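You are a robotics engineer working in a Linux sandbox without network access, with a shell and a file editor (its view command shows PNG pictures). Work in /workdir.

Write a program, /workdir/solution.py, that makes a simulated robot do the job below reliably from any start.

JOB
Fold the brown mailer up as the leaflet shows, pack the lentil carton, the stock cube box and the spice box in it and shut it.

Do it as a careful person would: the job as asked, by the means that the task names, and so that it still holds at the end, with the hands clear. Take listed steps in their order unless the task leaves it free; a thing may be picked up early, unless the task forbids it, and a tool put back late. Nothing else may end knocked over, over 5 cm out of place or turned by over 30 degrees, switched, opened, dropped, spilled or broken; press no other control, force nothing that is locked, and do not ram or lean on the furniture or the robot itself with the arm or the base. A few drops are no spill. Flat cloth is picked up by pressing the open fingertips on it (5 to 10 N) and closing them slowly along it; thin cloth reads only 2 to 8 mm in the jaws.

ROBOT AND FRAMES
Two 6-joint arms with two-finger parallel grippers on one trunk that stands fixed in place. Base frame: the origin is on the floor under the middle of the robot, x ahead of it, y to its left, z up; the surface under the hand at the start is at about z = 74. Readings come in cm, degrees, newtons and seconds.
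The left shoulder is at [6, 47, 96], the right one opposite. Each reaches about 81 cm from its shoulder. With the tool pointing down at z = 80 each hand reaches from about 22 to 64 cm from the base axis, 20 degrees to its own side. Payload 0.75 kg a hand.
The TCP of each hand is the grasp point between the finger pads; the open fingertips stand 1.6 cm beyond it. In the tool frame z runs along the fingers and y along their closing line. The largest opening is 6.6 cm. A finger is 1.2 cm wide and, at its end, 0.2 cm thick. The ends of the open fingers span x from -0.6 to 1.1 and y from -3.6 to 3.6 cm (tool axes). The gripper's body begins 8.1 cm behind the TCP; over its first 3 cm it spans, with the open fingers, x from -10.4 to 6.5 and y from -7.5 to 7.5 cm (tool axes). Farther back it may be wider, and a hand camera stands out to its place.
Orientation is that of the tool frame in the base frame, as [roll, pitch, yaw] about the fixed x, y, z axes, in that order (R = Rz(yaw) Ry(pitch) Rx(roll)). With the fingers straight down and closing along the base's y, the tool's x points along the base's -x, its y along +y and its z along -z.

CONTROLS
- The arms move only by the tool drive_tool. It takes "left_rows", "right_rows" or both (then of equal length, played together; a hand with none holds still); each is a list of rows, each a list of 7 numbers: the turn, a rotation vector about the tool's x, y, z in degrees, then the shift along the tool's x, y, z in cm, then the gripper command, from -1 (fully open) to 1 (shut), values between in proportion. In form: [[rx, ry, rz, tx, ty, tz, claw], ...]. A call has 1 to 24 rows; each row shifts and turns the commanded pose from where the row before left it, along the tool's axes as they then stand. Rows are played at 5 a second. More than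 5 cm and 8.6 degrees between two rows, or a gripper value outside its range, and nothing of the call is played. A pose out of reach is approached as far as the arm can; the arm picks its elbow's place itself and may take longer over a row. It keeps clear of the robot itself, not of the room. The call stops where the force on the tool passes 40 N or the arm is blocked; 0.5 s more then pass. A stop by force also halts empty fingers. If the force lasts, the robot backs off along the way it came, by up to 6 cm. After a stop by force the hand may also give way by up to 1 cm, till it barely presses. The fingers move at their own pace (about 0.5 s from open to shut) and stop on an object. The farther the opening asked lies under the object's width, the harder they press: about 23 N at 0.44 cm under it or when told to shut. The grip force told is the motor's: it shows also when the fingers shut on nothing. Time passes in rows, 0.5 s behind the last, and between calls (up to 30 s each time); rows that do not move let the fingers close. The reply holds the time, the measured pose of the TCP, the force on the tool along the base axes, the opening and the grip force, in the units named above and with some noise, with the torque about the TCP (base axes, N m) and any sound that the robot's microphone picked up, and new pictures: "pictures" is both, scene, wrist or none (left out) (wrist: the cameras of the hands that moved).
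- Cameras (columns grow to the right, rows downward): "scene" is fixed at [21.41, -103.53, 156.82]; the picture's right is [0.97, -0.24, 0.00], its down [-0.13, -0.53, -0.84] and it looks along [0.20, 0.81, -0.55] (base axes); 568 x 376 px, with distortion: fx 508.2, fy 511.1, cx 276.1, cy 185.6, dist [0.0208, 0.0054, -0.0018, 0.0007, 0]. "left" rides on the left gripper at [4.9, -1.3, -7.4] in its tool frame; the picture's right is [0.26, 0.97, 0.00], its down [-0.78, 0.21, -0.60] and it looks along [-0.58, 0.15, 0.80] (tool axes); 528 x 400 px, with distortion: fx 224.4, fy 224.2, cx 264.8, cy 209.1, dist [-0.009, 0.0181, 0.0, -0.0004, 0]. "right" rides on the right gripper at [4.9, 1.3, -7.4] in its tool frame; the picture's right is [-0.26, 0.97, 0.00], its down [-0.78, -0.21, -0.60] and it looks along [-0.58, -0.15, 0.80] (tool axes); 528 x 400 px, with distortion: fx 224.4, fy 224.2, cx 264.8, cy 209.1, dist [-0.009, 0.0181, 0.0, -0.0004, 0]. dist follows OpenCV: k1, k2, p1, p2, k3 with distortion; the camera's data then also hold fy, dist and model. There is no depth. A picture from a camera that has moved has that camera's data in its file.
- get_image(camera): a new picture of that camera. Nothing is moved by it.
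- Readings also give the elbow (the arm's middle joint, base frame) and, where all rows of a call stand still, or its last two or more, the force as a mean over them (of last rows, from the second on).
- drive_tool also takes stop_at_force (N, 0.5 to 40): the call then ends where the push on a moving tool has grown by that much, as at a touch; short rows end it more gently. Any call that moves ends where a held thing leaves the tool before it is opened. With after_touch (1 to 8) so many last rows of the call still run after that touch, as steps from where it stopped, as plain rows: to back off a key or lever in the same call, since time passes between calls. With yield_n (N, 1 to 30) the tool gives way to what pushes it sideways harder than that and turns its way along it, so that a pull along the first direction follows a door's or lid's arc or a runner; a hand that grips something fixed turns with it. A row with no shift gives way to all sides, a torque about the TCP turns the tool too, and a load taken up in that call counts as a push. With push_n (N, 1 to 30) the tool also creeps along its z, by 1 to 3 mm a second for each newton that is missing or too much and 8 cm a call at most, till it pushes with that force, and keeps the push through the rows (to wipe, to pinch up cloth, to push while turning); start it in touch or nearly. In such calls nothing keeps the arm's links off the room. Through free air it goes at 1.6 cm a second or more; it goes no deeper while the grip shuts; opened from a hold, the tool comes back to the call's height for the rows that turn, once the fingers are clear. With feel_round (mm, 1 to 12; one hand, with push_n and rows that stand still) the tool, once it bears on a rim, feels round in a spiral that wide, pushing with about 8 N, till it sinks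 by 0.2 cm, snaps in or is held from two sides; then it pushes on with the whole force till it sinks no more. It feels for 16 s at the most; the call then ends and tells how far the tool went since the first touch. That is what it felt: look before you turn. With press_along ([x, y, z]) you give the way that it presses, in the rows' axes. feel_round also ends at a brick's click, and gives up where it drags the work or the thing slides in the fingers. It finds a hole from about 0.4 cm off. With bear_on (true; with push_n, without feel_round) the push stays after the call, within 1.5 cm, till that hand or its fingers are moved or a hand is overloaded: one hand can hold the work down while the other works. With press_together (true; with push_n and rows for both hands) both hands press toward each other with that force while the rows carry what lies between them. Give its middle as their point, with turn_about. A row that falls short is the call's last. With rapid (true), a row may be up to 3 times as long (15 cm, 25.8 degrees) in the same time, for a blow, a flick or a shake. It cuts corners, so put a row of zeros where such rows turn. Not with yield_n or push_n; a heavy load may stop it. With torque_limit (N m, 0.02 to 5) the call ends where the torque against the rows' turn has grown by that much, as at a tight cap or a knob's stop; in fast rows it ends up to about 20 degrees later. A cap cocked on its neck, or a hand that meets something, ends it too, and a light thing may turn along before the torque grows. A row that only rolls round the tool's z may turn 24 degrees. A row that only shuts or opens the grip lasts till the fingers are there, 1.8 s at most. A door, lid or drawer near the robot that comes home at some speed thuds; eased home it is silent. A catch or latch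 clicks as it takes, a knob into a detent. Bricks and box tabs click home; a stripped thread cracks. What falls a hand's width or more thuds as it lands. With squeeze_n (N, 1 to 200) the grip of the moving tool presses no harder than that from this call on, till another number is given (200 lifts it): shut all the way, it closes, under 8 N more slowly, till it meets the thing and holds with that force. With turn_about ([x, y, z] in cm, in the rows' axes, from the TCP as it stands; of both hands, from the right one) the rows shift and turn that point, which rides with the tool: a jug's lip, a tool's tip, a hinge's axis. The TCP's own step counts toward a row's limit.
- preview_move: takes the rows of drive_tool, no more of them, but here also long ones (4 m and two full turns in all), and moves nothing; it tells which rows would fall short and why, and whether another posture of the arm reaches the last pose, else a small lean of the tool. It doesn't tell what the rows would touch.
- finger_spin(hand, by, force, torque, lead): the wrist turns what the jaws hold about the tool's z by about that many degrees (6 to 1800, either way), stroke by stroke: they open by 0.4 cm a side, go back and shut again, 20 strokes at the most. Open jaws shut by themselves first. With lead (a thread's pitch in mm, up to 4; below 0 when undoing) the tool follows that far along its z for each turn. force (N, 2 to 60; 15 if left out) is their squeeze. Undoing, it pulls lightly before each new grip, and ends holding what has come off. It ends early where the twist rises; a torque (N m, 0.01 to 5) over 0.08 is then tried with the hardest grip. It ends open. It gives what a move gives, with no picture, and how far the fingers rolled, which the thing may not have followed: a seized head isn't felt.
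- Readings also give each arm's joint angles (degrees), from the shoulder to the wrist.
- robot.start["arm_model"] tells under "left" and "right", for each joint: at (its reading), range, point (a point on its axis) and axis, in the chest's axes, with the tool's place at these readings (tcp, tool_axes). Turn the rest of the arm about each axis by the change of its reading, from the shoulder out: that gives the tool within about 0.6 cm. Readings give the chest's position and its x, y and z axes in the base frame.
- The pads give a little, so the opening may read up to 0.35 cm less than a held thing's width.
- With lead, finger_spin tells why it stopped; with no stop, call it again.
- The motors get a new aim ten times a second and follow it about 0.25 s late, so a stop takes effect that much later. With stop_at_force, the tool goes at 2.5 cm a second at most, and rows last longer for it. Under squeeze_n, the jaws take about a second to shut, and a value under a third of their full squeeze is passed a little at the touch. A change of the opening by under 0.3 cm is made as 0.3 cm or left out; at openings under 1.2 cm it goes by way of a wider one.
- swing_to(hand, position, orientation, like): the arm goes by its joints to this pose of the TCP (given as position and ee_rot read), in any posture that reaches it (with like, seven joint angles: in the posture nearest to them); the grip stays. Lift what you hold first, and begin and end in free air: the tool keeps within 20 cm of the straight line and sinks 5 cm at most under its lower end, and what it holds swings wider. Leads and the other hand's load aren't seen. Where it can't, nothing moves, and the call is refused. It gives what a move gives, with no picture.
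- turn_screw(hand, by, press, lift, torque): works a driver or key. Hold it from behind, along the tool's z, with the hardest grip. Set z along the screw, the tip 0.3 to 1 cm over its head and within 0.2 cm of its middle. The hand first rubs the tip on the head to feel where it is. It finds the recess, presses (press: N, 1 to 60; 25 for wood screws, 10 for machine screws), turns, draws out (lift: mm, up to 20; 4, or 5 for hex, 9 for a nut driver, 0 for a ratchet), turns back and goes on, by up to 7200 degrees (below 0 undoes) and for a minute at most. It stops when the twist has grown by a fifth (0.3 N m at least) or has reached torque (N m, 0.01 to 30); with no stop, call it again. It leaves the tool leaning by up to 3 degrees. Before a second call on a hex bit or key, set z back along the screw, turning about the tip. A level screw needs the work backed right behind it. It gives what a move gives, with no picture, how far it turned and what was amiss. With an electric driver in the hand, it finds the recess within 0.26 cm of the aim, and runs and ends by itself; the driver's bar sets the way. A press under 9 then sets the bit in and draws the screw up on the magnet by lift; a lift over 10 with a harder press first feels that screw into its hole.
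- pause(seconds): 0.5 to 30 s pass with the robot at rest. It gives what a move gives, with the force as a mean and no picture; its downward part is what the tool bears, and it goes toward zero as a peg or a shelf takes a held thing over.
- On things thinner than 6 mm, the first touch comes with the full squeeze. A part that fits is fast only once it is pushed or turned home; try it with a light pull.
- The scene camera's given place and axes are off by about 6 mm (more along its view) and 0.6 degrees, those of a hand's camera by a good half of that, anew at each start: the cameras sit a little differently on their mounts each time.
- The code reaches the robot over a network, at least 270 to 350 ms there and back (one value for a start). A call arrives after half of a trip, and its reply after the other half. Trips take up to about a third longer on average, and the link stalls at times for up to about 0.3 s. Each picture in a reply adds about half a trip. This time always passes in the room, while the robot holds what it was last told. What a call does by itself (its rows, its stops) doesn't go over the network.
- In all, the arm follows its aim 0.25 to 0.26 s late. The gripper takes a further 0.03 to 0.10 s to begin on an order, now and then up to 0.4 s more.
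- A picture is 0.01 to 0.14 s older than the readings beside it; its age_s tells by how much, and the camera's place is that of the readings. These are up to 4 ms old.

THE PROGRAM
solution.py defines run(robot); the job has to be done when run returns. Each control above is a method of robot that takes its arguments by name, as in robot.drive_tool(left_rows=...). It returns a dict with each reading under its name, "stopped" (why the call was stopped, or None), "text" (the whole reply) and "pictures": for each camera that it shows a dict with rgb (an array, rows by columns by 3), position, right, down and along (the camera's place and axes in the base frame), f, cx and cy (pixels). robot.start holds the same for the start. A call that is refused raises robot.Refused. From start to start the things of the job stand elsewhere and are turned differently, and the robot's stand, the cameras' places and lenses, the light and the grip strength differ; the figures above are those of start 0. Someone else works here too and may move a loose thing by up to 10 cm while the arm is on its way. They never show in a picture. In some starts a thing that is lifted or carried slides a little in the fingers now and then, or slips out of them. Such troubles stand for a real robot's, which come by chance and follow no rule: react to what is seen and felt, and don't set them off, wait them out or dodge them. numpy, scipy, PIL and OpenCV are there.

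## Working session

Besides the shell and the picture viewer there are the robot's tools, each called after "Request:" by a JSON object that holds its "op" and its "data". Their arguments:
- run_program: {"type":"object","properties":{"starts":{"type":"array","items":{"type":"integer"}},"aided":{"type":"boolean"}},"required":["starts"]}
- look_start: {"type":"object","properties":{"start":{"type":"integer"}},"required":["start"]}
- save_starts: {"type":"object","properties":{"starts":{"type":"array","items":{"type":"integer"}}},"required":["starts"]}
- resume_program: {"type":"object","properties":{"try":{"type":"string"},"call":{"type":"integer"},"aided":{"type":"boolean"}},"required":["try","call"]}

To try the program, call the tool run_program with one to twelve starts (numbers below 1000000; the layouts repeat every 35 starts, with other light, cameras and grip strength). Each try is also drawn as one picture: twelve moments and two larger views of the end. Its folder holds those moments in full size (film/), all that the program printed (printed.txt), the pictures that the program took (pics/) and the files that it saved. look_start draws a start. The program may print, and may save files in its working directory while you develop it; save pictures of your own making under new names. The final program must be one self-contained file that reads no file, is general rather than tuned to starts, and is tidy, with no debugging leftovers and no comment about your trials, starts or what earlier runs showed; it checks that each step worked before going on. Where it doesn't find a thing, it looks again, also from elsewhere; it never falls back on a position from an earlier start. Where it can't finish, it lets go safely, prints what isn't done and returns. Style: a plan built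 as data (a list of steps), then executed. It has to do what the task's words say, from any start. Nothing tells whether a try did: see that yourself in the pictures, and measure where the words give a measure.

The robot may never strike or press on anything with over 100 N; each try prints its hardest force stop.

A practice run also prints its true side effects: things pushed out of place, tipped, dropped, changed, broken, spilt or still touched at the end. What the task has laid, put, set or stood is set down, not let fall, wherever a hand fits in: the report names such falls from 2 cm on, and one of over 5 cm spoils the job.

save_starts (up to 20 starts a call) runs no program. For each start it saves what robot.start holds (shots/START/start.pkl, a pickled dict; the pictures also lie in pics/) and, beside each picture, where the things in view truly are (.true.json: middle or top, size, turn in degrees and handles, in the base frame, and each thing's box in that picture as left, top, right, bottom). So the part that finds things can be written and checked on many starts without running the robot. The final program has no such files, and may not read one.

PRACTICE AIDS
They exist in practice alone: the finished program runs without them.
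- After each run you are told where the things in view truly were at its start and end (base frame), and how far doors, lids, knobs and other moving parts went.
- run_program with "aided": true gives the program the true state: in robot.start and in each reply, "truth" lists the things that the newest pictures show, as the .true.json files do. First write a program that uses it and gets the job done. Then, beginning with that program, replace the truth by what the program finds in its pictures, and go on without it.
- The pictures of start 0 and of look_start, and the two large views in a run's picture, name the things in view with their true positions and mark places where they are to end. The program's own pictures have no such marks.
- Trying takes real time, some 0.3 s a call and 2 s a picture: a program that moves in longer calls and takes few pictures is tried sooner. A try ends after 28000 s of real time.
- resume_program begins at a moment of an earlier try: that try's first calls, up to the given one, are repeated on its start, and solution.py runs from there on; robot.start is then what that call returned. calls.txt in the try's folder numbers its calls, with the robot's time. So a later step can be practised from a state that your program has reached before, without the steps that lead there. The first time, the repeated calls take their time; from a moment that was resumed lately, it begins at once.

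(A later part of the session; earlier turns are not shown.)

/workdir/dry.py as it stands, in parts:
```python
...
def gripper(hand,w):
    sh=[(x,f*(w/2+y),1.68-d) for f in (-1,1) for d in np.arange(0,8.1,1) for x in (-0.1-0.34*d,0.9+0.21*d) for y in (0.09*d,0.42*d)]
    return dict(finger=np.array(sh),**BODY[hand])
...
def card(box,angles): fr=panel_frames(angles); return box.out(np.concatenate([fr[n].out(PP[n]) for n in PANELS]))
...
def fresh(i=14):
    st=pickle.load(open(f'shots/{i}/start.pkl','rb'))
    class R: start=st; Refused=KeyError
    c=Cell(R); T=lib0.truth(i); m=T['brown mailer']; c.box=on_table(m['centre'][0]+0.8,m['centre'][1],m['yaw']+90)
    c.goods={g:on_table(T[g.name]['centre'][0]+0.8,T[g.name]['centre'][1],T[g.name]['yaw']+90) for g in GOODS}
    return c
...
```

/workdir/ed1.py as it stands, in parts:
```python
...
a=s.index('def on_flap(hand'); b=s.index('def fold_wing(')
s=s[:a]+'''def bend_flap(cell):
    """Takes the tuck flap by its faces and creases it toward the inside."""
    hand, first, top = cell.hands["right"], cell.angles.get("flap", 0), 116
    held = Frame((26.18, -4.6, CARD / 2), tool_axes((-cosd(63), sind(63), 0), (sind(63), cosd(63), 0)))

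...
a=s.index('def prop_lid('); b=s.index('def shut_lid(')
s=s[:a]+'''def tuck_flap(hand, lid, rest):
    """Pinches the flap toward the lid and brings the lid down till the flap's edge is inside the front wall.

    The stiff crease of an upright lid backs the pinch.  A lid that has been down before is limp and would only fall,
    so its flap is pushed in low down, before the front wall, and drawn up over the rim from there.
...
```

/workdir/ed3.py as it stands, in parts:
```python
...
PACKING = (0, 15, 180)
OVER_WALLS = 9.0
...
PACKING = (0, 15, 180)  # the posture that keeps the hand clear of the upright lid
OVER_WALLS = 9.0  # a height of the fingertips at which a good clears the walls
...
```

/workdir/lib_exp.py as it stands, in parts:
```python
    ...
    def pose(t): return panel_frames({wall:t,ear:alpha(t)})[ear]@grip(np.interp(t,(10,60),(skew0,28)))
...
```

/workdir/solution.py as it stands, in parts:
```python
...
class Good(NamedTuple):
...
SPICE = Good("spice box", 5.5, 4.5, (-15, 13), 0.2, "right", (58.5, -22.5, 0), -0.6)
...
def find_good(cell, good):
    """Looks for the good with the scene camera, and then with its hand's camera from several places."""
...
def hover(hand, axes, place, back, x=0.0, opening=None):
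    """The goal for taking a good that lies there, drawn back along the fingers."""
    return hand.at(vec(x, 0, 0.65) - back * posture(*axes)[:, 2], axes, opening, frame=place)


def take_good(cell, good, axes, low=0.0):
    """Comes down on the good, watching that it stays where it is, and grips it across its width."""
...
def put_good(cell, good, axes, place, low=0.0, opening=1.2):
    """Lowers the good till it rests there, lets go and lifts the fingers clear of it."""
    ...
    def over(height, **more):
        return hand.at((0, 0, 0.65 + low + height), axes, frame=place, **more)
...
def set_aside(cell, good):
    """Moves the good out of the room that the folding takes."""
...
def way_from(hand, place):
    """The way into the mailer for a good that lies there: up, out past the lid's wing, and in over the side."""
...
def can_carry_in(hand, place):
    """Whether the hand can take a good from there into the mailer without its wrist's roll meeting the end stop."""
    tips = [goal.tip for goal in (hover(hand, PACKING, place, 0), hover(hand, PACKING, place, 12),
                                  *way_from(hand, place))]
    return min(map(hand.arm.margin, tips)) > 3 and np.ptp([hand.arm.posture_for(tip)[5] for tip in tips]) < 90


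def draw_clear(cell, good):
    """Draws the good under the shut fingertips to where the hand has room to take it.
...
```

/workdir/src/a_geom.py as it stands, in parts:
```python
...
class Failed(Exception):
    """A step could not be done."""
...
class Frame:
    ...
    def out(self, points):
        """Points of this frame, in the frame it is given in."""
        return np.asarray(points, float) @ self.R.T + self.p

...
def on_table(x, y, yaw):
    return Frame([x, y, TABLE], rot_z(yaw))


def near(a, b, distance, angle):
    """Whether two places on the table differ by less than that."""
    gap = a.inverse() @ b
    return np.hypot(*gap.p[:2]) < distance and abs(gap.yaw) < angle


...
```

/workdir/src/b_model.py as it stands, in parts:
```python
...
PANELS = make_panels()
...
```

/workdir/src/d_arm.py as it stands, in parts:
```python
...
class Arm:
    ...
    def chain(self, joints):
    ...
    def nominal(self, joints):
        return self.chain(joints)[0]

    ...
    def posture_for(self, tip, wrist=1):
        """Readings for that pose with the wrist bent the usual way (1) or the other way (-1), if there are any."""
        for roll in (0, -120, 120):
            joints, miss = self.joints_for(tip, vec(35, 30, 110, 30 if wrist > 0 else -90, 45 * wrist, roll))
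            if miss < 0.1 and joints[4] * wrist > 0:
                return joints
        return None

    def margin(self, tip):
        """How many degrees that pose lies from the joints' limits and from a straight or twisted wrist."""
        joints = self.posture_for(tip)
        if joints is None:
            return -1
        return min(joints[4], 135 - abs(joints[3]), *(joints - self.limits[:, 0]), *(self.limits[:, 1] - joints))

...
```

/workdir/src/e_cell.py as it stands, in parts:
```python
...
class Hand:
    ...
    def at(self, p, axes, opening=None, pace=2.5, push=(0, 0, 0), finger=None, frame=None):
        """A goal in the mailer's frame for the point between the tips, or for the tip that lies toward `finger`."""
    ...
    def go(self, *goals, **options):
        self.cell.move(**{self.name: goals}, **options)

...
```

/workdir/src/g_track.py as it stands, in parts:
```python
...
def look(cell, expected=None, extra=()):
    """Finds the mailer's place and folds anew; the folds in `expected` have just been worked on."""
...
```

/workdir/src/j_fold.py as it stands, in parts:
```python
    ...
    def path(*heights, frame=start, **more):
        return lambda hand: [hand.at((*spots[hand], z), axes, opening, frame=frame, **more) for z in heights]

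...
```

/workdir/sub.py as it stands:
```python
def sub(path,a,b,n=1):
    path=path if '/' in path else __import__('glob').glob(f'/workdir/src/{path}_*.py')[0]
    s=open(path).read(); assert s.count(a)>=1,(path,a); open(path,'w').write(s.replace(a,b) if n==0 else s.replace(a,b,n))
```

View /tmp/m2.png

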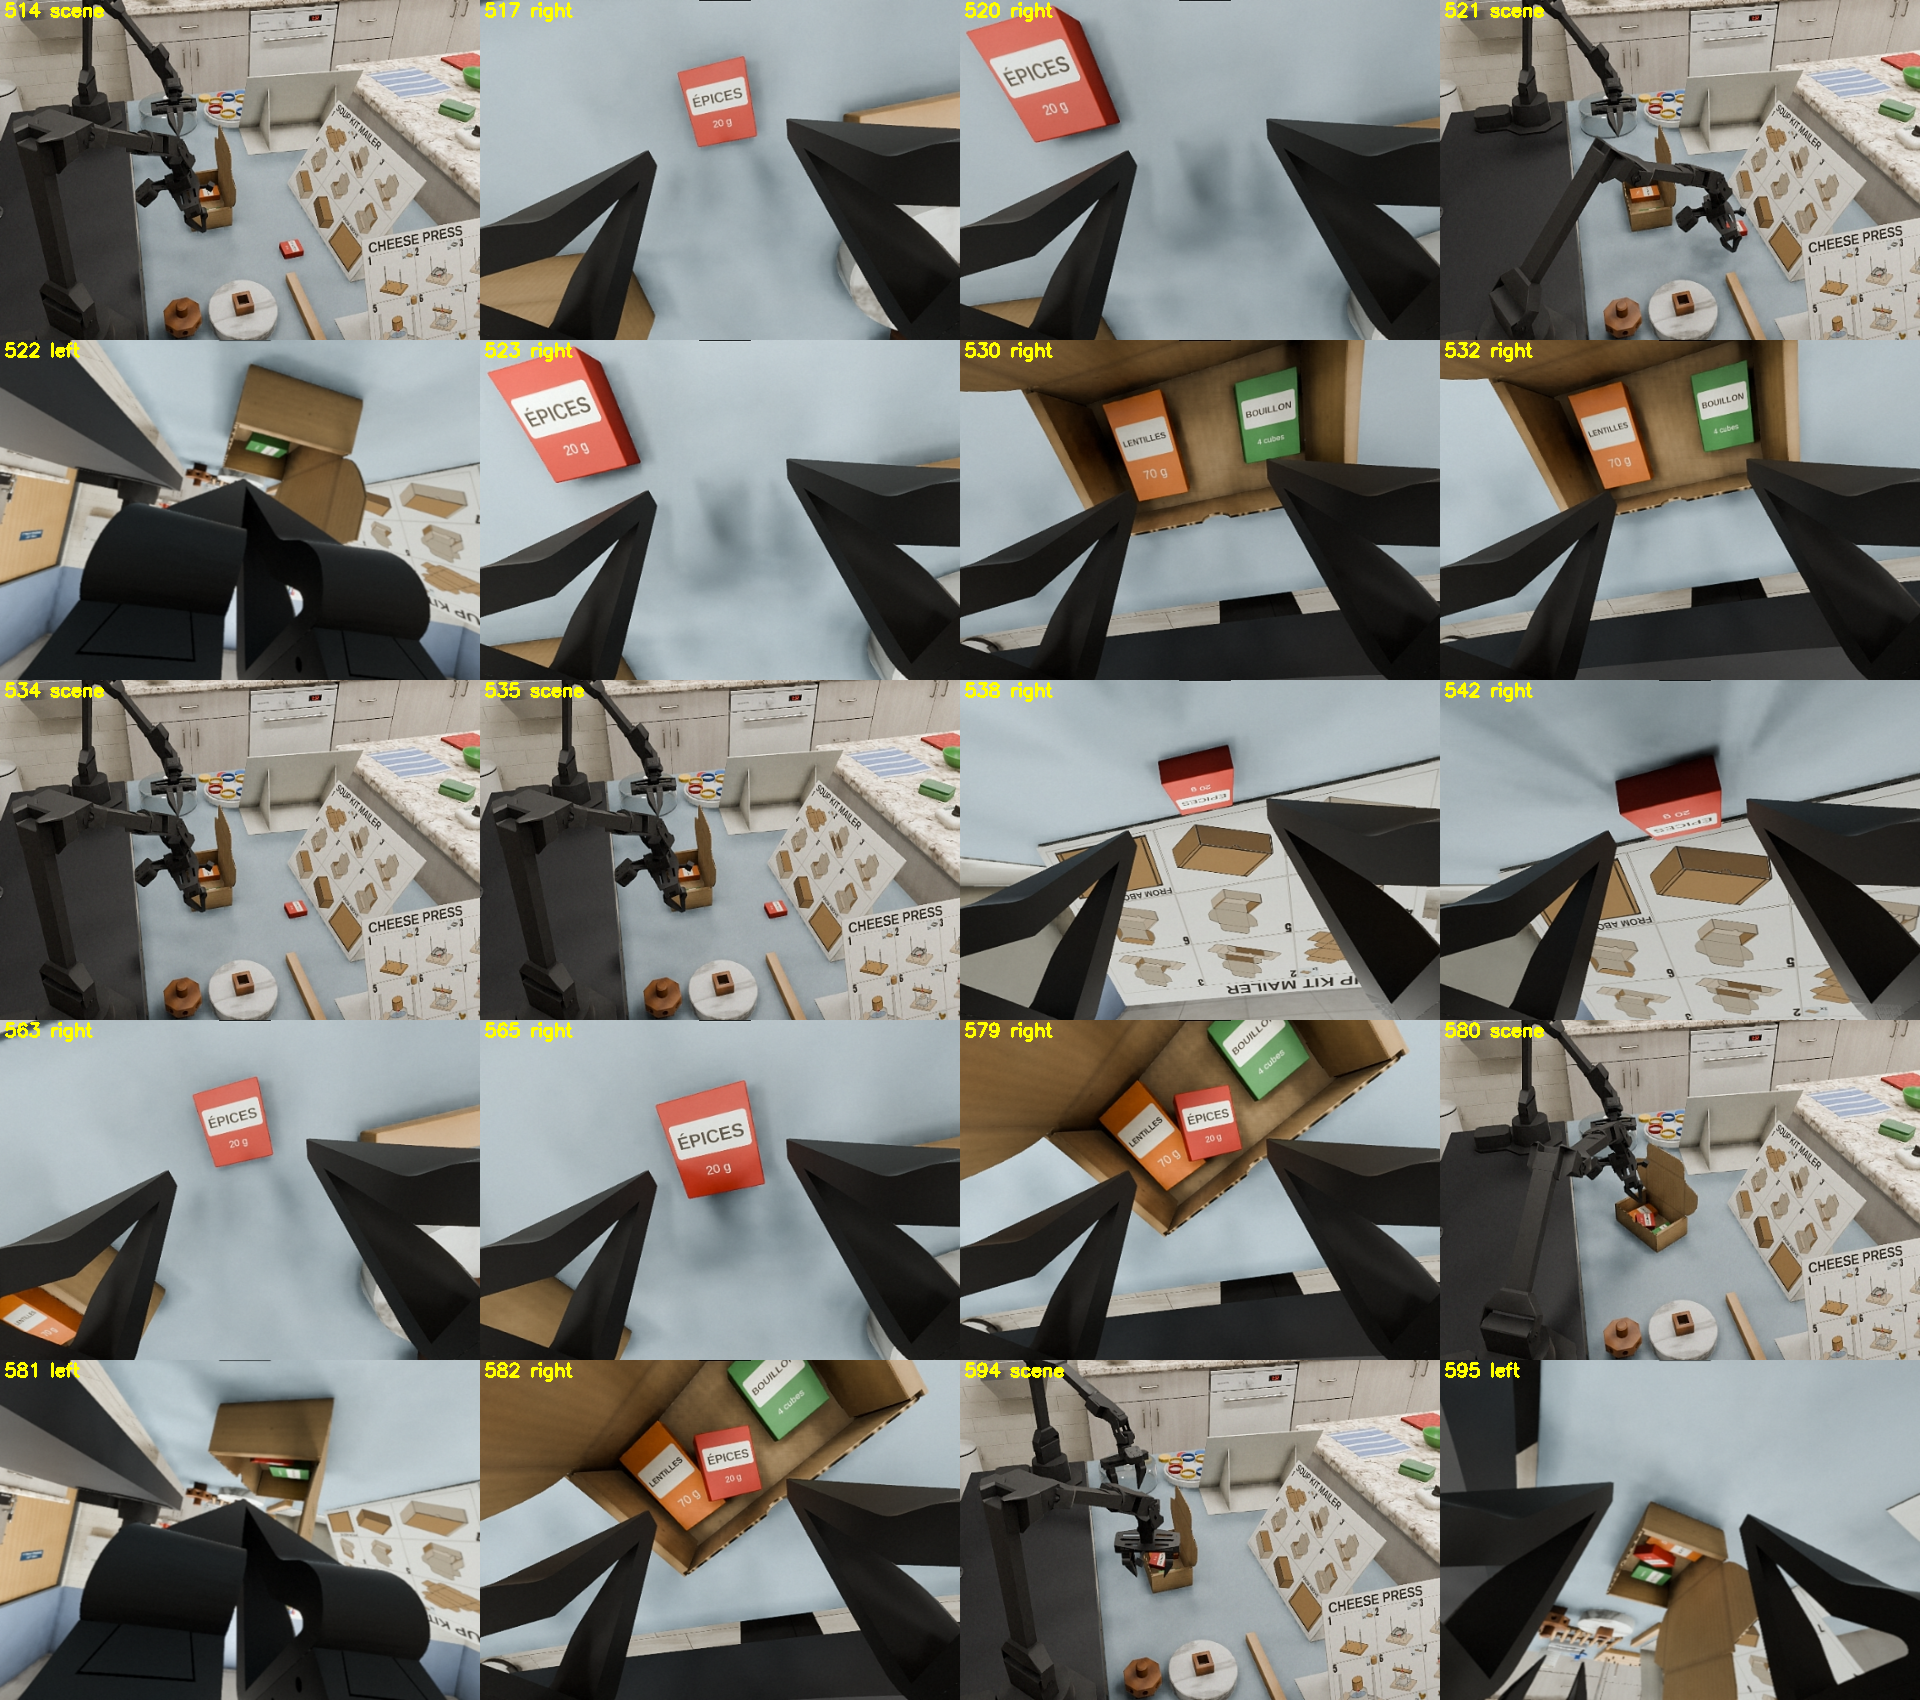

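```bash
cd /workdir && cat t44.py; cat src/g_track.py | sed -n 60,126p; cat > st51.py <<'EOF'
import re,glob,numpy as np
E=[]
for f in sorted(glob.glob('runs/*/moves.txt')):
    L=[l for l in open(f) if 'put_good' in l]
    for i in range(len(L)-3):
        ns=[int(re.search(r'put_good:(\d+)',l)[1]) for l in L[i:i+4]]
        if [n-ns[0] for n in ns]!=[0,1,2,4]: continue
        m=re.search(r' ([lr]) \[([^\]]*)\] e\[([^\]]*)\] r(\d+) w(\S+) F\[([^\]]*)\]',L[i+1])
        p,e=np.array(m[2].split(),float),np.array(m[3].split(),float)
        E.append((e[2],f.split('/')[1],m[1],p,m[5],m[6]))
print(len(E)); print(np.histogram([e[0] for e in E],np.arange(-0.45,1.6,0.1))[0])
for e in sorted(E,key=lambda e:-e[0])[:14]: print(*e)
EOF
python3 st51.py
```

```text
"""pack with displaced goods, kinematically: python3 t44.py"""
import sys,copy,numpy as np
from multiprocessing import Pool
from dry import *
import dry as D
s=np.linspace(0,1,30)[:,None]
LEAF=np.concatenate([np.array([x,40.2,74])*(1-s)+np.array([x+1.5,24,103])*s for x in np.arange(59.7,80,1.)]+[np.array([70,y,74])*(1-s)+np.array([84,y,100])*s for y in np.arange(-20,20.1,1.)])
LT=cKDTree(LEAF)
def trial(args):
    seed,gi=args; rng=np.random.default_rng(seed); good=GOODS[gi]
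    cell=fresh(14); cell.box=on_table(*PACKING_PLACE); cell.angles={n:90 for n in PANELS if n.endswith(("front","back","ear","outer","top","inner"))}; cell.angles['lid']=0
    tree=cKDTree(card(cell.box,cell.angles))
    cell.goods={g:on_table(*g.aside) for g in GOODS[gi:]}
    for g in GOODS[:gi]: cell.goods[g]=slot(cell,{LENTILS:4.8,STOCK:-5.75}[g] if gi==2 else g.slot)
    while True:
        r,a=rng.uniform(6,10),rng.uniform(0,2*np.pi); pl=on_table(good.aside[0]+r*np.cos(a),good.aside[1]+r*np.sin(a),good.aside[2]+rng.uniform(-14,14))
        c=pl.out([(x*good.length/2,y*good.width/2,0) for x in(-1,0,1) for y in (-1,0,1)])
        if ((c[:,0]>59.5)&(c[:,1]>22)&(c[:,1]<41)).any() or c[:,0].max()>68 or cyl(c,61,57,11,5)<1 or cyl(c,34.8,56,11.5,5)<1 or cyl(c,40.8,-37,8,3)<1 or ((c[:,1]<-30)&(abs(c[:,0]-54.5)<2.5)).any(): continue
        if any(good_gap(c,g,cell.goods[g])<1.5 for g in GOODS[gi+1:]): continue
        break
    if 'wall' in sys.argv: pl=cell.box.shifted(rng.uniform(-5,5),(1 if good.hand=='left' else -1)*rng.uniform(12.8,17),rng.uniform(-10,10))
    cell.goods[good]=pl; worst={}; ctx={}; where={}
    def keep(k,d):
        if d<worst.get(k,1.0): worst[k]=round(float(d),1); where[k]=[f.name+str(f.lineno) for f in traceback.extract_stack() if f.filename=='<string>' and f.name not in('go','move','play','both','swing','command')][-1:]
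    def test(h,j,w):
        a=cell.arms[h]; tool=a.nominal(j); keep('j',np.minimum(j-a.limits[:,0],a.limits[:,1]-j).min())
        for k,p in gripper(h,w).items():
            p=tool.out(p)
            if k!='finger': keep('table',p[:,2].min()-TABLE); keep('card',tree.query(p)[0].min()+0.3)
            keep('leaf',LT.query(p)[0].min()); keep('cover',cyl(p,34.8,56,11.5,8.3)); keep('maker',cyl(p,61,57,11,6)); keep('marble',min(cyl(p,40.8,-37,8,3),cyl(p,40.8,-37,3.5,9)))
            for g in GOODS[gi+1:]: keep('good',good_gap(p,g,cell.goods[g])+0.6)
    def play(commands,**o):
        for h,fr in commands.items():
            a=cell.arms[h]
            for j,(_,w) in list(zip(ctx[h],fr))[::2]+[(a.aim,fr[-1])]: a.joints=j; a.opening=w; test(h,j,w if w>0 else good.width)
            a.width=a.opening if a.opening>0 else good.width
    for h,a in cell.arms.items():
        def cf(j,lag,push,h=h,a=a): ctx.setdefault(h,[]).append(j); return a.nominal(j)
        a.command_for=cf
    move=cell.move
    def mv(**k): ctx['left']=[];ctx['right']=[]; move(**k)
    def swing_to(hand,like,**k):
        a=cell.arms[hand]; j0,j1=a.joints,np.delete(like,2)
        for s in np.linspace(0,1,12): test(hand,j0+s*(j1-j0),a.opening)
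        a.joints=j1; return dict(stopped=None,text='')
    cell.robot.swing_to=swing_to; cell.play=play; cell.move=mv; cell.settle=lambda *a:None; cell.picture=lambda *a:None
    G['find_good']=lambda c,g:c.goods[g]; G['fit_good']=lambda c,p,g,guess:(c.goods[g],1)
    hand=cell.hands[good.hand]; hand.swing(hand.at(*OUTSIDE)); worst.clear(); res='ok'
    calls=[]; sa=D.set_aside
    def sa2(*a): calls.append(1); sa(*a)
    G['set_aside']=sa2
    def dr(c,g):
        ys=[]; go=hand.go
        def go2(*goals,**k): go(*goals,**k); ys.append(c.planned_tip(hand.name).p)
        hand.go=go2; D.draw_clear(c,g); del hand.go
        if ys: c.goods[g]=Frame(c.goods[g].p+(0,0.9*(ys[1]-ys[0])[1],0),c.goods[g].R); calls.extend([1,1])
    G['draw_clear']=dr
    try:
        if 'always' in sys.argv: sa2(cell,good)
        G['pack'](cell,good)
    except Failed as e: res=str(e)[:40]+str([f.name for f in traceback.extract_tb(sys.exc_info()[2])][1:4])
    return gi,pl.p[:2].round(1),round(pl.yaw),len(calls),res,worst,{k:where[k] for k in worst}
if __name__=='__main__':
    with Pool(8) as p: out=p.map(trial,[(s,g) for g in range(3) for s in range(60)])
    for g in range(3):
        o=[r for r in out if r[0]==g]; print(GOODS[g].name,'fail',sum(r[4]!='ok' for r in o),'aside',sum(r[3] for r in o),'touch',sum(any(v<0.5 for k,v in r[5].items() if k!='j') for r in o),'of',len(o))
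        if 'v' in sys.argv:
            for r in sorted(o,key=lambda r:r[1][0]):
                if r[4]!='ok' or any(v<0.5 for v in r[5].values()): print('  ',*r[1:])
    names = list(doubts)
    count = 3 + len(names)
    wobble = [[0.12] * 3 + [0.35] * 3 if picture.hand else [0.05] * 3 + [0.04] * 3 for picture in pictures]
    spread = np.concatenate([[1.0, 1.0, 3.0], [doubts[name] for name in names], *wobble])
    prior = np.zeros(len(spread))
    prior[3:count] = [expected.get(name, 0.0) for name in names]
    x = np.zeros(len(spread))
    x[3:count] = [angles.get(name, 0.0) for name in names]
    cameras = [picture.frame for picture in pictures]

    def unpack(x):
        return box.shifted(*x[:3]), {**angles, **dict(zip(names, x[3:count]))}, [
            camera.nudged(six) for camera, six in zip(cameras, x[count:].reshape(-1, 6))]

    def gaps(x):
        place, folds, frames = unpack(x)
        panels, result = panel_frames(folds), []
        for picture, frame, (owners, flat, seen, normal, _) in zip(pictures, frames, edges):
            points = flat.copy()
            for name in set(owners):
                points[owners == name] = panels[name].out(flat[owners == name])
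            result.append(((picture.project(place.out(points), frame) - seen) * normal).sum(axis=1))
        return np.concatenate(result)

    for reach in (4.0, 2.5, 2.0):
        place, folds, frames = unpack(x)
        edges, scale = [], []
        for picture, frame in zip(pictures, frames):
            size = 3 if picture.hand else 1
            edges.append(measure_skyline(picture, place, folds, reach * size, frame))
            scale += [0.3 * reach * size] * len(edges[-1][0])
        scale = np.array(scale)
        for _ in range(2):
            weight = 1 / (scale * (1 + (gaps(x) / scale) ** 2))
            x, _ = least_squares(lambda x: np.r_[gaps(x) * weight, (x - prior) / spread], x, 1)
    place, folds, _ = unpack(x)
    return place, folds, (abs(gaps(x)) < scale).sum() / max(80, sum(edge[4] for edge in edges))


READY = [((-7, -21, 15), (75, 10, 0)), ((-3, -25, 11), (95, 30, 0)), ((-8, -13, 21), (30, 0, 0))]


def make_ready(hand, number=0):
    """Takes a hand that is in free air to where its camera sees the mailer."""
    centre = on_table(np.clip(hand.cell.box.p[0], 32, 42), np.clip(hand.cell.box.p[1], -4, 8), 0)
    goal = hand.at(*READY[number], WIDEST, frame=centre)
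    hand.swing(goal)
    if hand.arm.opening < WIDEST:
        hand.go(goal)


def look(cell, expected=None, extra=()):
    """Finds the mailer's place and folds anew; the folds in `expected` have just been worked on."""
    angles = {**cell.angles, **(expected or {})}
    doubts = {name: 30 if name in (expected or {}) else 4 for name in angles if name not in cell.locked}
    for number in range(len(READY)):
        for hand in cell.hands.values():
            make_ready(hand, number)
        pictures = [*map(cell.picture, ("scene", *HANDS)), *extra]
        for x, y in ((0, 0), (7, 0), (-7, 0), (0, 7), (0, -7)):
            box, folds = rough_fit(pictures, cell.box.shifted(x, y, 0), angles, doubts)
            box, folds, share = fine_fit(pictures, box, folds, angles, doubts)
            if share > 0.5:
                cell.note_box(box)
                cell.angles = folds
                return
    raise Failed("the mailer cannot be made out")
653
[  0   2  21  61 165 233 113  18   9  12   9   5   1   1   1   0   1   0
   1   0]
1.4 095_start4 l [ 0.7 -3.9  2.3] 4.42 -5.  8. 18.
1.2 098_start0 r [ 0.8 -0.2  2.7] 4.4 -1. -2. 15.
1.0 075_start108 r [ 14.5 -22.6   1.5] 4.41 -4. -1. 11.
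0.9 071_start15 l [0.6 3.4 1.7] 4.94 -5.  6. 15.
0.8 070_start17 l [0.4 3.1 1.7] 4.97 -5.  7. 15.
0.7 068_start0 l [0.4 3.5 1.6] 4.96 -6.  7. 15.
0.7 076_start112 l [17.1 28.2  1.2] 4.43 -9.  1. 14.
0.7 076_start112 l [0.6 3.4 1.5] 4.95 -6.  7. 15.
0.7 077_start128 l [0.7 3.5 1.5] 4.96 -3.  5. 13.
0.7 078_start144 r [ 34.2 -16.6   1.2] 4.4 -7. -7.  9.
0.6 066_start12 l [0.5 3.4 1.5] 4.94 -6.  6. 13.
0.6 068_start9 l [21.9 38.4  1.1] 4.98 -6.  2. 16.
0.6 070_start18 r [ 0.5 -0.6  2.2] 4.37 -3. -2.  9.
0.6 071_start23 l [ 0.6 -3.8  1.4] 4.43  1. -3. 12.
```

```bash
cd /workdir && cat dry.py | head -80; time python3 t44.py v 2>&1 | cut -c1-230
```

```text
"""kinematic dry run of the whole plan: python3 dry.py layout [v]"""
import glob,pickle,sys,traceback,numpy as np,lib0
G={'__name__':'sol'}; exec(''.join(open(f).read() for f in sorted(glob.glob('src/[a-z]_*.py'))),G); globals().update({k:v for k,v in G.items() if not k.startswith('__')})
from scipy.spatial import cKDTree
np.set_printoptions(linewidth=200,suppress=True,precision=1)
def boxpts(x,y,z,d=0.8):
    g=np.stack(np.meshgrid(*[np.linspace(a,b,int(abs(b-a)/d)+2) for a,b in (x,y,z)],indexing='ij'),-1)
    m=np.ones(g.shape[:3],bool); m[1:-1,1:-1,1:-1]=False; return g[m]
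BODY={h:dict(rail=boxpts((-3.2,3.2),(-7.5,7.5),(-8.1,-12.5),1.3),cam=boxpts((3.2,6.5),(-SIDE[h]*1.3-2.3,-SIDE[h]*1.3+2.3),(-7,-11),1.3),stalk=boxpts((-10.4,-3),(-1.2,1.2),(-8.1,-11),1.3),wrist=boxpts((-3.2,3.2),(-3.2,3.2),(-12.5,-24),2)) for h in HANDS}
def gripper(hand,w):
    sh=[(x,f*(w/2+y),1.68-d) for f in (-1,1) for d in np.arange(0,8.1,1) for x in (-0.1-0.34*d,0.9+0.21*d) for y in (0.09*d,0.42*d)]
    return dict(finger=np.array(sh),**BODY[hand])
_g=np.stack(np.meshgrid(np.arange(-12,29,0.6),np.arange(-22.4,22.5,0.6)),-1).reshape(-1,2)
PP={n:np.c_[_g[in_panel(n,_g)],np.full(in_panel(n,_g).sum(),0.15)] for n in PANELS}
def card(box,angles): fr=panel_frames(angles); return box.out(np.concatenate([fr[n].out(PP[n]) for n in PANELS]))
def cyl(p,x,y,r,h): return np.hypot(np.maximum(np.hypot(p[:,0]-x,p[:,1]-y)-r,0),np.maximum(p[:,2]-TABLE-h,0)).min()
def good_gap(p,good,place):
    q=abs(place.into(p)-(0,0,0.9))-(good.length/2,good.width/2,0.9); return np.linalg.norm(np.maximum(q,0),axis=1).min()
def fresh(i=14):
    st=pickle.load(open(f'shots/{i}/start.pkl','rb'))
    class R: start=st; Refused=KeyError
    c=Cell(R); T=lib0.truth(i); m=T['brown mailer']; c.box=on_table(m['centre'][0]+0.8,m['centre'][1],m['yaw']+90)
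    c.goods={g:on_table(T[g.name]['centre'][0]+0.8,T[g.name]['centre'][1],T[g.name]['yaw']+90) for g in GOODS}
    return c
LOW=[]
def dry(i,verbose=False,steps=range(1,99),limit=1.5):
    cell=fresh(i); worst={}; ctx={}
    def keep(k,d,lim=limit):
        if d<worst.get(k,(lim,))[0]: worst[k]=(d,[f.lineno for f in traceback.extract_stack() if f.filename=='<string>' and f.name not in('go','move','play','both','swing','lift_off')][-1:])
    def test(h,j,w,swing=False):
        a=cell.arms[h]; tool=a.nominal(j); m=np.minimum(j-a.limits[:,0],a.limits[:,1]-j); keep(f'{h[0]}.j{m.argmin()+1}',m.min(),5)
        if not swing: keep(f'{h[0]}.sing',abs(j[4]),8)
        o=cell.arms['left' if h=='right' else 'right']; op=o.nominal(o.joints).out(np.concatenate(list(gripper(o.hand,o.opening).values()))); P=gripper(h,w)
        if np.linalg.norm(o.nominal(o.joints).p-tool.p)<30: keep('hands',cKDTree(op).query(tool.out(np.concatenate(list(P.values()))))[0].min(),2.5)
        for k,p in P.items():
            p=tool.out(p); n=f'{h[0]}.{k}'+('~' if swing else '')
            if k!='finger' or swing: keep(n+'-table',p[:,2].min()-TABLE,1); keep(n+'-card',ctx['tree'].query(p)[0].min(),limit if swing else 0.8)
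            if ctx.get('n',0) in range(4,19): LOW.append(p[p[:,2]<TABLE+5])
            keep(n+'-platform',np.maximum(p[:,0]-17.5,p[:,2]-85).min(),1); keep(n+'-marble',min(cyl(p,40.8,-37,8,3),cyl(p,40.8,-37,3.5,9))); keep(n+'-hub',cyl(p,26.8,-36,5,6)); keep(n+'-cover',cyl(p,35.8,57,10,11))
            for g,pl in cell.goods.items():
                if g not in ctx['args'] or k!='finger': keep(n+'-'+g.name[:5],good_gap(p,g,pl),limit if k!='finger' else 0.6)
    def play(commands,**o):
        for h,fr in commands.items():
            a=cell.arms[h]
            for j,(_,w) in list(zip(ctx[h],fr))[::2]+[(a.aim,fr[-1])]: a.joints=j; a.opening=w; test(h,j,w)
            a.width=a.opening if a.opening>0 else next((g.width for g in ctx['args'] if g in GOODS),6.0)
            if verbose: print('   ',h[0],len(fr),a.aim.round().astype(int),cell.box.into(a.tip.p))
    for h,a in cell.arms.items():
        def cf(j,lag,push,h=h,a=a): ctx.setdefault(h,[]).append(j); return a.nominal(j)
        a.command_for=cf
    move=cell.move
    def mv(**k): ctx['left']=[];ctx['right']=[]; move(**k)
    def swing_to(hand,like,**k):
        a=cell.arms[hand]; j0,j1=a.joints,np.delete(like,2)
        for s in np.linspace(0,1,12): test(hand,j0+s*(j1-j0),a.opening,True)
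        a.joints=j1
        if verbose: print('    swing',hand[0],j1.round().astype(int))
        return dict(stopped=None,text='')
    cell.robot.swing_to=swing_to; cell.play=play; cell.move=mv; cell.settle=lambda *a:None; cell.picture=lambda *a:None
    def look(cell,expected=None,extra=()):
        cell.angles.update(expected or {}); ctx['tree']=cKDTree(card(cell.box,cell.angles))
        for h in cell.hands.values(): make_ready(h)
    G['let_set']=lambda *a:None; G['rough_fit']=lambda p,b,*a:(b,); G['fine_fit']=lambda p,b,*a:(b,0,1); G['look']=look; G['find_good']=lambda c,g:c.goods[g]; G['fit_good']=lambda c,p,g,guess:(c.goods[g],1)
    ctx['args']=(); look(cell); worst.clear()
    for n,step in enumerate(PLAN):
        if n not in steps: continue
        ctx['n']=n; ctx['args']=step.arguments; before=cell.box
        try: step.action(cell,*step.arguments); ok=step.check(cell)
        except Failed as e: ok=f'FAILED {e} {[f.lineno for f in traceback.extract_tb(sys.exc_info()[2])][1:3]}'
        if step.action in (drag_blank,slide_box):
            for s in np.linspace(0,1,6):
                p=card(before.toward(cell.box,s),cell.angles); LOW.append(p[p[:,2]<TABLE+3]); keep('card-marble',cyl(p,40.8,-37,8,3)); keep('card-hub',cyl(p,26.8,-36,5,6))
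                for g,pl in cell.goods.items(): keep('card-'+g.name[:5],good_gap(p,g,pl),3)
        if worst or ok is not True and ok is not np.True_ or verbose: print(i,n,step.words[:24],'' if ok is True or ok is np.True_ else ok,' '.join(f'{k}:{d:.1f}{l}' for k,(d,l) in worst.items()))
        worst.clear()
    return cell
if __name__=='__main__': dry(int(sys.argv[1]),len(sys.argv)>2)
lentil carton fail 0 aside 47 touch 6 of 60
   [41.8 40.9] 14 2 ok {'cover': 0.3} {'cover': ['draw_clear1352']}
   [42.7 41.5] 9 2 ok {'cover': 0.0} {'cover': ['draw_clear1352']}
   [45.1 42.1] -3 2 ok {'cover': 0.3} {'cover': ['draw_clear1352']}
   [46.3 43.2] 11 2 ok {'cover': 0.0} {'cover': ['draw_clear1352']}
   [47.  43.2] 1 2 ok {'cover': 0.4} {'cover': ['draw_clear1352']}
   [47.6 43.7] 14 2 ok {'cover': 0.4} {'cover': ['draw_clear1352']}
stock cube box fail 0 aside 20 touch 4 of 60
   [54.5 20.6] 2 2 ok {'leaf': 0.4} {'leaf': ['draw_clear1351']}
   [56.2 19. ] 7 2 ok {'leaf': 0.4} {'leaf': ['draw_clear1351']}
   [57.1 18.2] -2 2 ok {'leaf': 0.3} {'leaf': ['draw_clear1353']}
   [58.3 18.3] -3 2 ok {'leaf': 0.4} {'leaf': ['draw_clear1351']}
spice box fail 0 aside 55 touch 0 of 60
real	0m43.402s
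user	1m22.665s
sys	0m2.165s
```

```bash
cd /workdir && cat > t45.py <<'EOF'
from dry import *
for lay in (0,14):
    cell=fresh(lay); cell.box=on_table(38.9,1.0,-1); ang={n:90 for n in PANELS if n.endswith(("front","back","ear","outer","top","inner"))}; ang['lid']=0
    C=card(cell.box,ang); tree=cKDTree(C); hand=cell.hands['right']; a=hand.arm; pl=on_table(62.4,-15.6,0)
    print('wing',C[C[:,1]<-9.5].min(0),C[C[:,1]<-9.5].max(0), 'lid top',C[:,2].max())
    print('carry',can_carry_in(hand,pl),[round(float(a.margin(g.tip))) for g in (hover(hand,PACKING,pl,0),hover(hand,PACKING,pl,12),*way_from(hand,pl))])
    for lean in (15,22,30,38,44):
      for back in (12,7,0):
        g=hover(hand,(0,lean,0),pl,back); j=a.posture_for(g.tip)
        if j is None: print(lean,back,'no'); continue
        tool=a.nominal(j); print(lean,back,round(float(a.margin(g.tip))),{k:round(float(tree.query(tool.out(p))[0].min()),1) for k,p in gripper('right',6.6).items()}, a.chain(j)[1][3:].round(0).tolist())
EOF
python3 t45.py; grep -n "def survey" -A3 src/*.py | head
```

```text
wing [ 44.6 -12.5  81.4] [44.6 -9.5 89.8] lid top 96.44999999999997
carry False [2, 19, 4, 17, 40, 41]
15 12 17 {'finger': 10.6, 'rail': 9.0, 'cam': 7.5, 'stalk': 16.9, 'wrist': 10.6} [[46.0, -21.0, 108.0], [54.0, -16.0, 107.0], [57.0, -16.0, 97.0]]
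15 7 11 {'finger': 11.8, 'rail': 9.6, 'cam': 7.3, 'stalk': 17.0, 'wrist': 10.5} [[47.0, -21.0, 104.0], [55.0, -16.0, 102.0], [58.0, -16.0, 92.0]]
15 0 no
22 12 26 {'finger': 8.4, 'rail': 5.9, 'cam': 5.0, 'stalk': 14.2, 'wrist': 8.0} [[42.0, -21.0, 108.0], [50.0, -16.0, 106.0], [54.0, -16.0, 96.0]]
22 7 19 {'finger': 10.1, 'rail': 7.3, 'cam': 5.0, 'stalk': 14.7, 'wrist': 8.0} [[44.0, -21.0, 104.0], [52.0, -16.0, 101.0], [56.0, -16.0, 92.0]]
22 0 7 {'finger': 12.8, 'rail': 9.9, 'cam': 7.4, 'stalk': 16.3, 'wrist': 8.0} [[47.0, -21.0, 98.0], [55.0, -16.0, 95.0], [59.0, -16.0, 85.0]]
30 12 32 {'finger': 5.9, 'rail': 2.5, 'cam': 2.0, 'stalk': 11.4, 'wrist': 5.8} [[39.0, -21.0, 108.0], [46.0, -16.0, 104.0], [51.0, -16.0, 95.0]]
30 7 24 {'finger': 8.4, 'rail': 4.8, 'cam': 2.7, 'stalk': 12.0, 'wrist': 5.4} [[41.0, -21.0, 104.0], [48.0, -16.0, 100.0], [54.0, -16.0, 91.0]]
30 0 12 {'finger': 11.8, 'rail': 8.2, 'cam': 6.3, 'stalk': 14.6, 'wrist': 5.4} [[45.0, -21.0, 98.0], [52.0, -16.0, 94.0], [57.0, -16.0, 85.0]]
38 12 35 {'finger': 3.7, 'rail': 1.0, 'cam': 0.2, 'stalk': 8.8, 'wrist': 4.4} [[36.0, -21.0, 107.0], [42.0, -16.0, 101.0], [48.0, -16.0, 93.0]]
38 7 27 {'finger': 6.8, 'rail': 2.5, 'cam': 0.9, 'stalk': 9.3, 'wrist': 2.4} [[39.0, -21.0, 103.0], [45.0, -16.0, 97.0], [52.0, -16.0, 89.0]]
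38 0 14 {'finger': 11.0, 'rail': 6.8, 'cam': 5.5, 'stalk': 12.8, 'wrist': 2.4} [[43.0, -21.0, 97.0], [49.0, -16.0, 92.0], [56.0, -16.0, 84.0]]
44 12 33 {'finger': 2.3, 'rail': 0.1, 'cam': 0.1, 'stalk': 6.6, 'wrist': 3.3} [[34.0, -21.0, 105.0], [39.0, -16.0, 99.0], [47.0, -16.0, 92.0]]
44 7 27 {'finger': 5.8, 'rail': 1.1, 'cam': 0.3, 'stalk': 7.3, 'wrist': 0.6} [[37.0, -21.0, 102.0], [43.0, -16.0, 96.0], [50.0, -16.0, 88.0]]
44 0 15 {'finger': 10.5, 'rail': 5.9, 'cam': 5.3, 'stalk': 11.6, 'wrist': 0.7} [[41.0, -20.0, 96.0], [48.0, -16.0, 91.0], [55.0, -16.0, 83.0]]
wing [ 44.6 -12.5  81.4] [44.6 -9.5 89.8] lid top 96.44999999999997
carry False [2, 19, 5, 17, 40, 41]
15 12 17 {'finger': 10.6, 'rail': 9.0, 'cam': 7.5, 'stalk': 16.9, 'wrist': 10.6} [[46.0, -21.0, 108.0], [54.0, -16.0, 107.0], [57.0, -16.0, 97.0]]
15 7 11 {'finger': 11.8, 'rail': 9.6, 'cam': 7.3, 'stalk': 17.0, 'wrist': 10.5} [[47.0, -21.0, 104.0], [55.0, -16.0, 102.0], [58.0, -16.0, 92.0]]
15 0 no
22 12 26 {'finger': 8.4, 'rail': 5.9, 'cam': 5.0, 'stalk': 14.2, 'wrist': 8.0} [[42.0, -21.0, 108.0], [50.0, -16.0, 106.0], [54.0, -16.0, 96.0]]
22 7 19 {'finger': 10.1, 'rail': 7.3, 'cam': 5.0, 'stalk': 14.7, 'wrist': 8.0} [[44.0, -21.0, 104.0], [52.0, -16.0, 101.0], [56.0, -16.0, 92.0]]
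22 0 7 {'finger': 12.8, 'rail': 9.9, 'cam': 7.4, 'stalk': 16.3, 'wrist': 8.0} [[47.0, -21.0, 98.0], [55.0, -16.0, 95.0], [59.0, -16.0, 85.0]]
30 12 32 {'finger': 5.9, 'rail': 2.5, 'cam': 2.0, 'stalk': 11.4, 'wrist': 5.8} [[39.0, -21.0, 108.0], [46.0, -16.0, 104.0], [51.0, -16.0, 95.0]]
30 7 24 {'finger': 8.4, 'rail': 4.8, 'cam': 2.7, 'stalk': 12.0, 'wrist': 5.4} [[41.0, -21.0, 104.0], [48.0, -16.0, 100.0], [54.0, -16.0, 91.0]]
30 0 12 {'finger': 11.8, 'rail': 8.2, 'cam': 6.3, 'stalk': 14.6, 'wrist': 5.4} [[45.0, -21.0, 98.0], [52.0, -16.0, 94.0], [57.0, -16.0, 85.0]]
38 12 35 {'finger': 3.7, 'rail': 1.0, 'cam': 0.2, 'stalk': 8.8, 'wrist': 4.4} [[36.0, -21.0, 107.0], [42.0, -16.0, 101.0], [48.0, -16.0, 93.0]]
38 7 27 {'finger': 6.8, 'rail': 2.5, 'cam': 0.9, 'stalk': 9.3, 'wrist': 2.4} [[39.0, -21.0, 103.0], [45.0, -16.0, 97.0], [52.0, -16.0, 89.0]]
38 0 14 {'finger': 11.0, 'rail': 6.8, 'cam': 5.5, 'stalk': 12.8, 'wrist': 2.4} [[43.0, -21.0, 97.0], [49.0, -16.0, 92.0], [56.0, -16.0, 84.0]]
44 12 33 {'finger': 2.3, 'rail': 0.1, 'cam': 0.1, 'stalk': 6.6, 'wrist': 3.3} [[34.0, -21.0, 105.0], [39.0, -16.0, 99.0], [47.0, -16.0, 92.0]]
44 7 27 {'finger': 5.8, 'rail': 1.1, 'cam': 0.3, 'stalk': 7.3, 'wrist': 0.6} [[37.0, -21.0, 102.0], [43.0, -16.0, 96.0], [50.0, -16.0, 88.0]]
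44 0 15 {'finger': 10.5, 'rail': 5.9, 'cam': 5.3, 'stalk': 11.6, 'wrist': 0.7} [[41.0, -20.0, 96.0], [48.0, -16.0, 91.0], [55.0, -16.0, 83.0]]
src/f_find.py:95:def survey(cell):
src/f_find.py-96-    """Finds the blank and learns each arm's errors from several views of it."""
src/f_find.py-97-    cell.views = []
src/f_find.py-98-    for hand, arm in cell.arms.items():
```

```bash
cd /workdir && grep -h -A2 "STOP.*held thing left.*\(pack\|set_aside\|put_good\)" runs/*/dev.txt | grep -E "STOP|\[fail\]" | sed -E 's/.*(stopped in row [0-9]+ \([a-z]+).*(\[.*\])/\1 \2/; s/.*\| //; s/ e\[[^]]*\]//g; s/ F\[[^]]*\]//g' | paste - - | cut -c1-150
```

```text
stopped in row 5 (left ['counted:1808', 'pack:1207']	l [13.6 25.9  4.6] w0.0 r [ -6.6 -21.6  15.6] w6.55
stopped in row 1 (left ['put_good:1150']	l [18.5 34.6  3.1] w2.05 r [ -2.3 -21.6  15.5] w6.6
stopped in row 6 (left ['pack:1253']	l [13.  25.9  4.6] w0.0 r [ -5.1 -24.   15. ] w6.6
stopped in row 6 (left ['pack:1278']	l [ 8.8 32.8  4.6] w1.87 r [ -7.5 -21.4  15.4] w6.6
stopped in row 5 (left ['pack:1288']	l [15.5 26.7  3.8] w1.6 r [ -5.2 -24.   15.3] w6.59
stopped in row 8 (left ['set_aside:1208']	l [31.9 28.2  3.4] w3.76 r [-10.  -18.7  15.3] w6.6
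stopped in row 7 (left ['set_aside:1208']	l [32.2 19.1  3.4] w1.29 r [-10.4 -18.7  15.5] w6.61
stopped in row 8 (left ['pack:1291']	l [ 5.3 30.1  6.1] w2.67 r [ -7.6 -21.7  15. ] w6.59
stopped in row 8 (left ['pack:1296']	l [ 5.1 29.9  6.3] w2.56 r [ -7.1 -21.5  15.4] w6.57
stopped in row 10 (left ['pack:1296']	l [ 1.4 26.6  8.3] w1.34 r [ -6.9 -21.2  15.4] w6.61
stopped in row 5 (left ['pack:1373']	l [10.3 34.6  3.9] w0.07 r [ -7.6 -21.4  15.5] w6.59
stopped in row 10 (left ['pack:1373']	l [ 4.3 24.7  7.9] w1.25 r [ -5.1 -24.1  15. ] w6.6
```

```bash
cd /workdir && cat > /tmp/e.py <<'EOF'
import sys; sys.path.insert(0,'/workdir')
from sub import sub
sub('i','''def put_good(cell, good, axes, place, low=0.0, opening=1.2):
    """Lowers the good till it rests there, lets go and lifts the fingers clear of it."""
''','''def put_good(cell, good, axes, place, low=0.0, opening=1.2, way_back=()):
    """Lowers the good till it rests there, lets go and lifts the fingers clear of it.

    With a way back, a good that comes down on top of something is returned to where it was taken.
    """
''')
sub('i','''    hand.go(over(0.5, pace=0.6), over(-0.1, pace=0.3), carrying=True)
''','''    hand.go(over(0.5, pace=0.6), over(-0.1, pace=0.3), carrying=True)
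    if way_back and hand.held_up > 1:
        hand.go(over(2.3, pace=0.6), *way_back, carrying=True)
        put_good(cell, good, axes, cell.goods[good], low)
        raise Failed(f"something lies where the {good.name} is to go")
''')
sub('i','''def set_aside(cell, good):
    """Moves the good out of the room that the folding takes."""
''','''def set_aside(cell, good, ample=20):
    """Moves the good out of the room that the folding takes; the hand leans to keep ample degrees of joint travel."""
''')
sub('i','''        return min(20 - 0.1 * abs(lean - 14) - 0.7 * abs(skew), *(hand.arm.margin(pose.tip) for pose in poses))
''','''        liking = 1 - 0.005 * abs(lean - 14) - 0.035 * abs(skew)
        return min(ample * liking, *(hand.arm.margin(pose.tip) for pose in poses))
''')
sub('i','''def pack(cell, good):
''','''def bring_to_hand(cell, good):
    """Finds the good; one that has been shifted is brought back in reach, which must leave the mailer where it is."""
    found, box = find_good(cell, good), cell.box
    draw_clear(cell, good)
    if not can_carry_in(cell.hands[good.hand], cell.goods[good]):
        set_aside(cell, good, ample=7)
    if cell.goods[good] is not found:
        look(cell)
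        if not near(cell.box, box, 0.8, 3):
            raise Failed("the mailer has been pushed out of its place")


def pack(cell, good):
''')
sub('i','''        route = [hand.at((-0.6, 0, OVER_WALLS), PACKING, pace=1, frame=cell.goods[good])]
    else:
        find_good(cell, good)
        draw_clear(cell, good)
        if not can_carry_in(hand, cell.goods[good]):
            set_aside(cell, good)
        take_good(cell, good, PACKING, low)
        route = way_from(hand, cell.goods[good])
    hand.go(*route, hand.at((-0.6, 0, OVER_WALLS), PACKING, frame=place), carrying=True)
    put_good(cell, good, PACKING, place, low + 0.3 * (good is SPICE), opening)
''','''        route = [hand.at((-0.6, 0, OVER_WALLS), PACKING, pace=1, frame=cell.goods[good])]
    else:
        bring_to_hand(cell, good)
        take_good(cell, good, PACKING, low)
        route = way_from(hand, cell.goods[good])
    route.append(hand.at((-0.6, 0, OVER_WALLS), PACKING, frame=place))
    hand.go(*route, carrying=True)
    put_good(cell, good, PACKING, place, low + 0.3 * (good is SPICE), opening, route[::-1])
''')
sub('k','''partial(check, good=good), 4) for good in goods]''','''partial(check, good=good), 5) for good in goods]''')
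EOF
python3 /tmp/e.py && sed -i "s/G\['find_good'\]=lambda c,g:c.goods\[g\];/G['look']=lambda c:[make_ready(h) for h in c.hands.values()]; G['find_good']=lambda c,g:c.goods[g];/; s/def sa2(\*a): calls.append(1); sa(\*a)/def sa2(*a,**k): calls.append(1); sa(*a,**k)/; s/for s in range(60)/for s in range(200)/" t44.py && time python3 t44.py v 2>&1 | cut -c1-200
```

```text
lentil carton fail 0 aside 153 touch 26 of 200
   [41.5 40.5] -6 2 ok {'cover': 0.4} {'cover': ['draw_clear1360']}
   [41.8 40.9] 14 2 ok {'cover': 0.3} {'cover': ['draw_clear1360']}
   [42.2 41.9] 20 2 ok {'cover': 0.0} {'cover': ['draw_clear1359']}
   [42.2 41.2] 14 2 ok {'cover': 0.1} {'cover': ['draw_clear1360']}
   [42.7 41.5] 9 2 ok {'cover': 0.0} {'cover': ['draw_clear1360']}
   [42.9 41.5] 8 2 ok {'cover': 0.0} {'cover': ['draw_clear1360']}
   [44.1 41.4] 0 2 ok {'cover': 0.3} {'cover': ['draw_clear1360']}
   [44.9 42.1] -3 2 ok {'cover': 0.2} {'cover': ['draw_clear1360']}
   [45.1 42.1] -3 2 ok {'cover': 0.3} {'cover': ['draw_clear1360']}
   [45.4 42. ] 16 2 ok {'cover': 0.4} {'cover': ['draw_clear1360']}
   [45.4 42.6] 14 2 ok {'cover': 0.0} {'cover': ['draw_clear1360']}
   [45.8 43.4] 19 2 ok {'cover': 0.0} {'cover': ['draw_clear1359']}
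   [46.3 43.2] 11 2 ok {'cover': 0.0} {'cover': ['draw_clear1360']}
   [46.5 42.5] 1 2 ok {'cover': 0.4} {'cover': ['draw_clear1360']}
   [46.6 43.2] 11 2 ok {'cover': 0.2} {'cover': ['draw_clear1360']}
   [46.9 44. ] 19 2 ok {'cover': 0.0} {'cover': ['draw_clear1360']}
   [47.  43.2] 1 2 ok {'cover': 0.4} {'cover': ['draw_clear1360']}
   [47.1 43.2] 10 2 ok {'cover': 0.4} {'cover': ['draw_clear1360']}
   [47.4 43.8] 11 2 ok {'cover': 0.2} {'cover': ['draw_clear1360']}
   [47.6 43.7] 14 2 ok {'cover': 0.4} {'cover': ['draw_clear1360']}
   [47.9 44. ] 2 2 ok {'cover': 0.3} {'cover': ['draw_clear1360']}
   [48.  44.6] 17 2 ok {'cover': 0.0} {'cover': ['draw_clear1360']}
   [48.1 44.9] 12 2 ok {'cover': 0.0} {'cover': ['draw_clear1360']}
   [48.2 44.5] 20 2 ok {'cover': 0.2} {'cover': ['draw_clear1360']}
   [48.7 44.9] 2 2 ok {'cover': 0.4} {'cover': ['draw_clear1360']}
   [54.8 42.8] -5 1 ok {'maker': 0.0} {'maker': ['take_good1214']}
stock cube box fail 0 aside 92 touch 20 of 200
   [48.7 23.4] 19 0 ok {'card': 0.4} {'card': ['take_good1215']}
   [49.1 22.9] 9 0 ok {'card': 0.3} {'card': ['pack1391']}
   [54.5 20.6] 2 2 ok {'leaf': 0.4} {'leaf': ['draw_clear1359']}
   [54.6 21.7] 3 2 ok {'leaf': 0.3} {'leaf': ['draw_clear1361']}
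   [54.7 20.2] 1 2 ok {'leaf': 0.3} {'leaf': ['draw_clear1361']}
   [54.8 20.6] 3 2 ok {'leaf': 0.3} {'leaf': ['draw_clear1361']}
   [54.9 18.2] 17 2 ok {'leaf': 0.3} {'leaf': ['draw_clear1361']}
   [55.1 19.1] 9 2 ok {'leaf': 0.4} {'leaf': ['draw_clear1361']}
   [55.9 19.6] 16 2 ok {'leaf': 0.3} {'leaf': ['draw_clear1359']}
   [56.2 19. ] 7 2 ok {'leaf': 0.4} {'leaf': ['draw_clear1359']}
   [56.2 20.4] 7 2 ok {'leaf': 0.4} {'leaf': ['draw_clear1359']}
   [57.  19.4] -3 2 ok {'leaf': 0.3} {'leaf': ['draw_clear1361']}
   [57.1 18.2] -2 2 ok {'leaf': 0.3} {'leaf': ['draw_clear1361']}
   [57.3 18.2] 19 2 ok {'leaf': 0.4} {'leaf': ['draw_clear1361']}
   [57.8 18.3] 11 2 ok {'leaf': 0.4} {'leaf': ['draw_clear1359']}
   [58.  18.2] 12 2 ok {'leaf': 0.4} {'leaf': ['draw_clear1359']}
   [58.1 18.5] 16 2 ok {'leaf': 0.3} {'leaf': ['draw_clear1359']}
   [58.3 18.3] -3 2 ok {'leaf': 0.4} {'leaf': ['draw_clear1359']}
   [58.7 18.5] -3 2 ok {'leaf': 0.4} {'leaf': ['draw_clear1359']}
   [60.  19.7] -4 0 ok {'leaf': 0.4} {'leaf': ['pack1391']}
spice box fail 0 aside 160 touch 0 of 200
real	2m32.402s
user	4m53.616s
sys	0m4.948s
```

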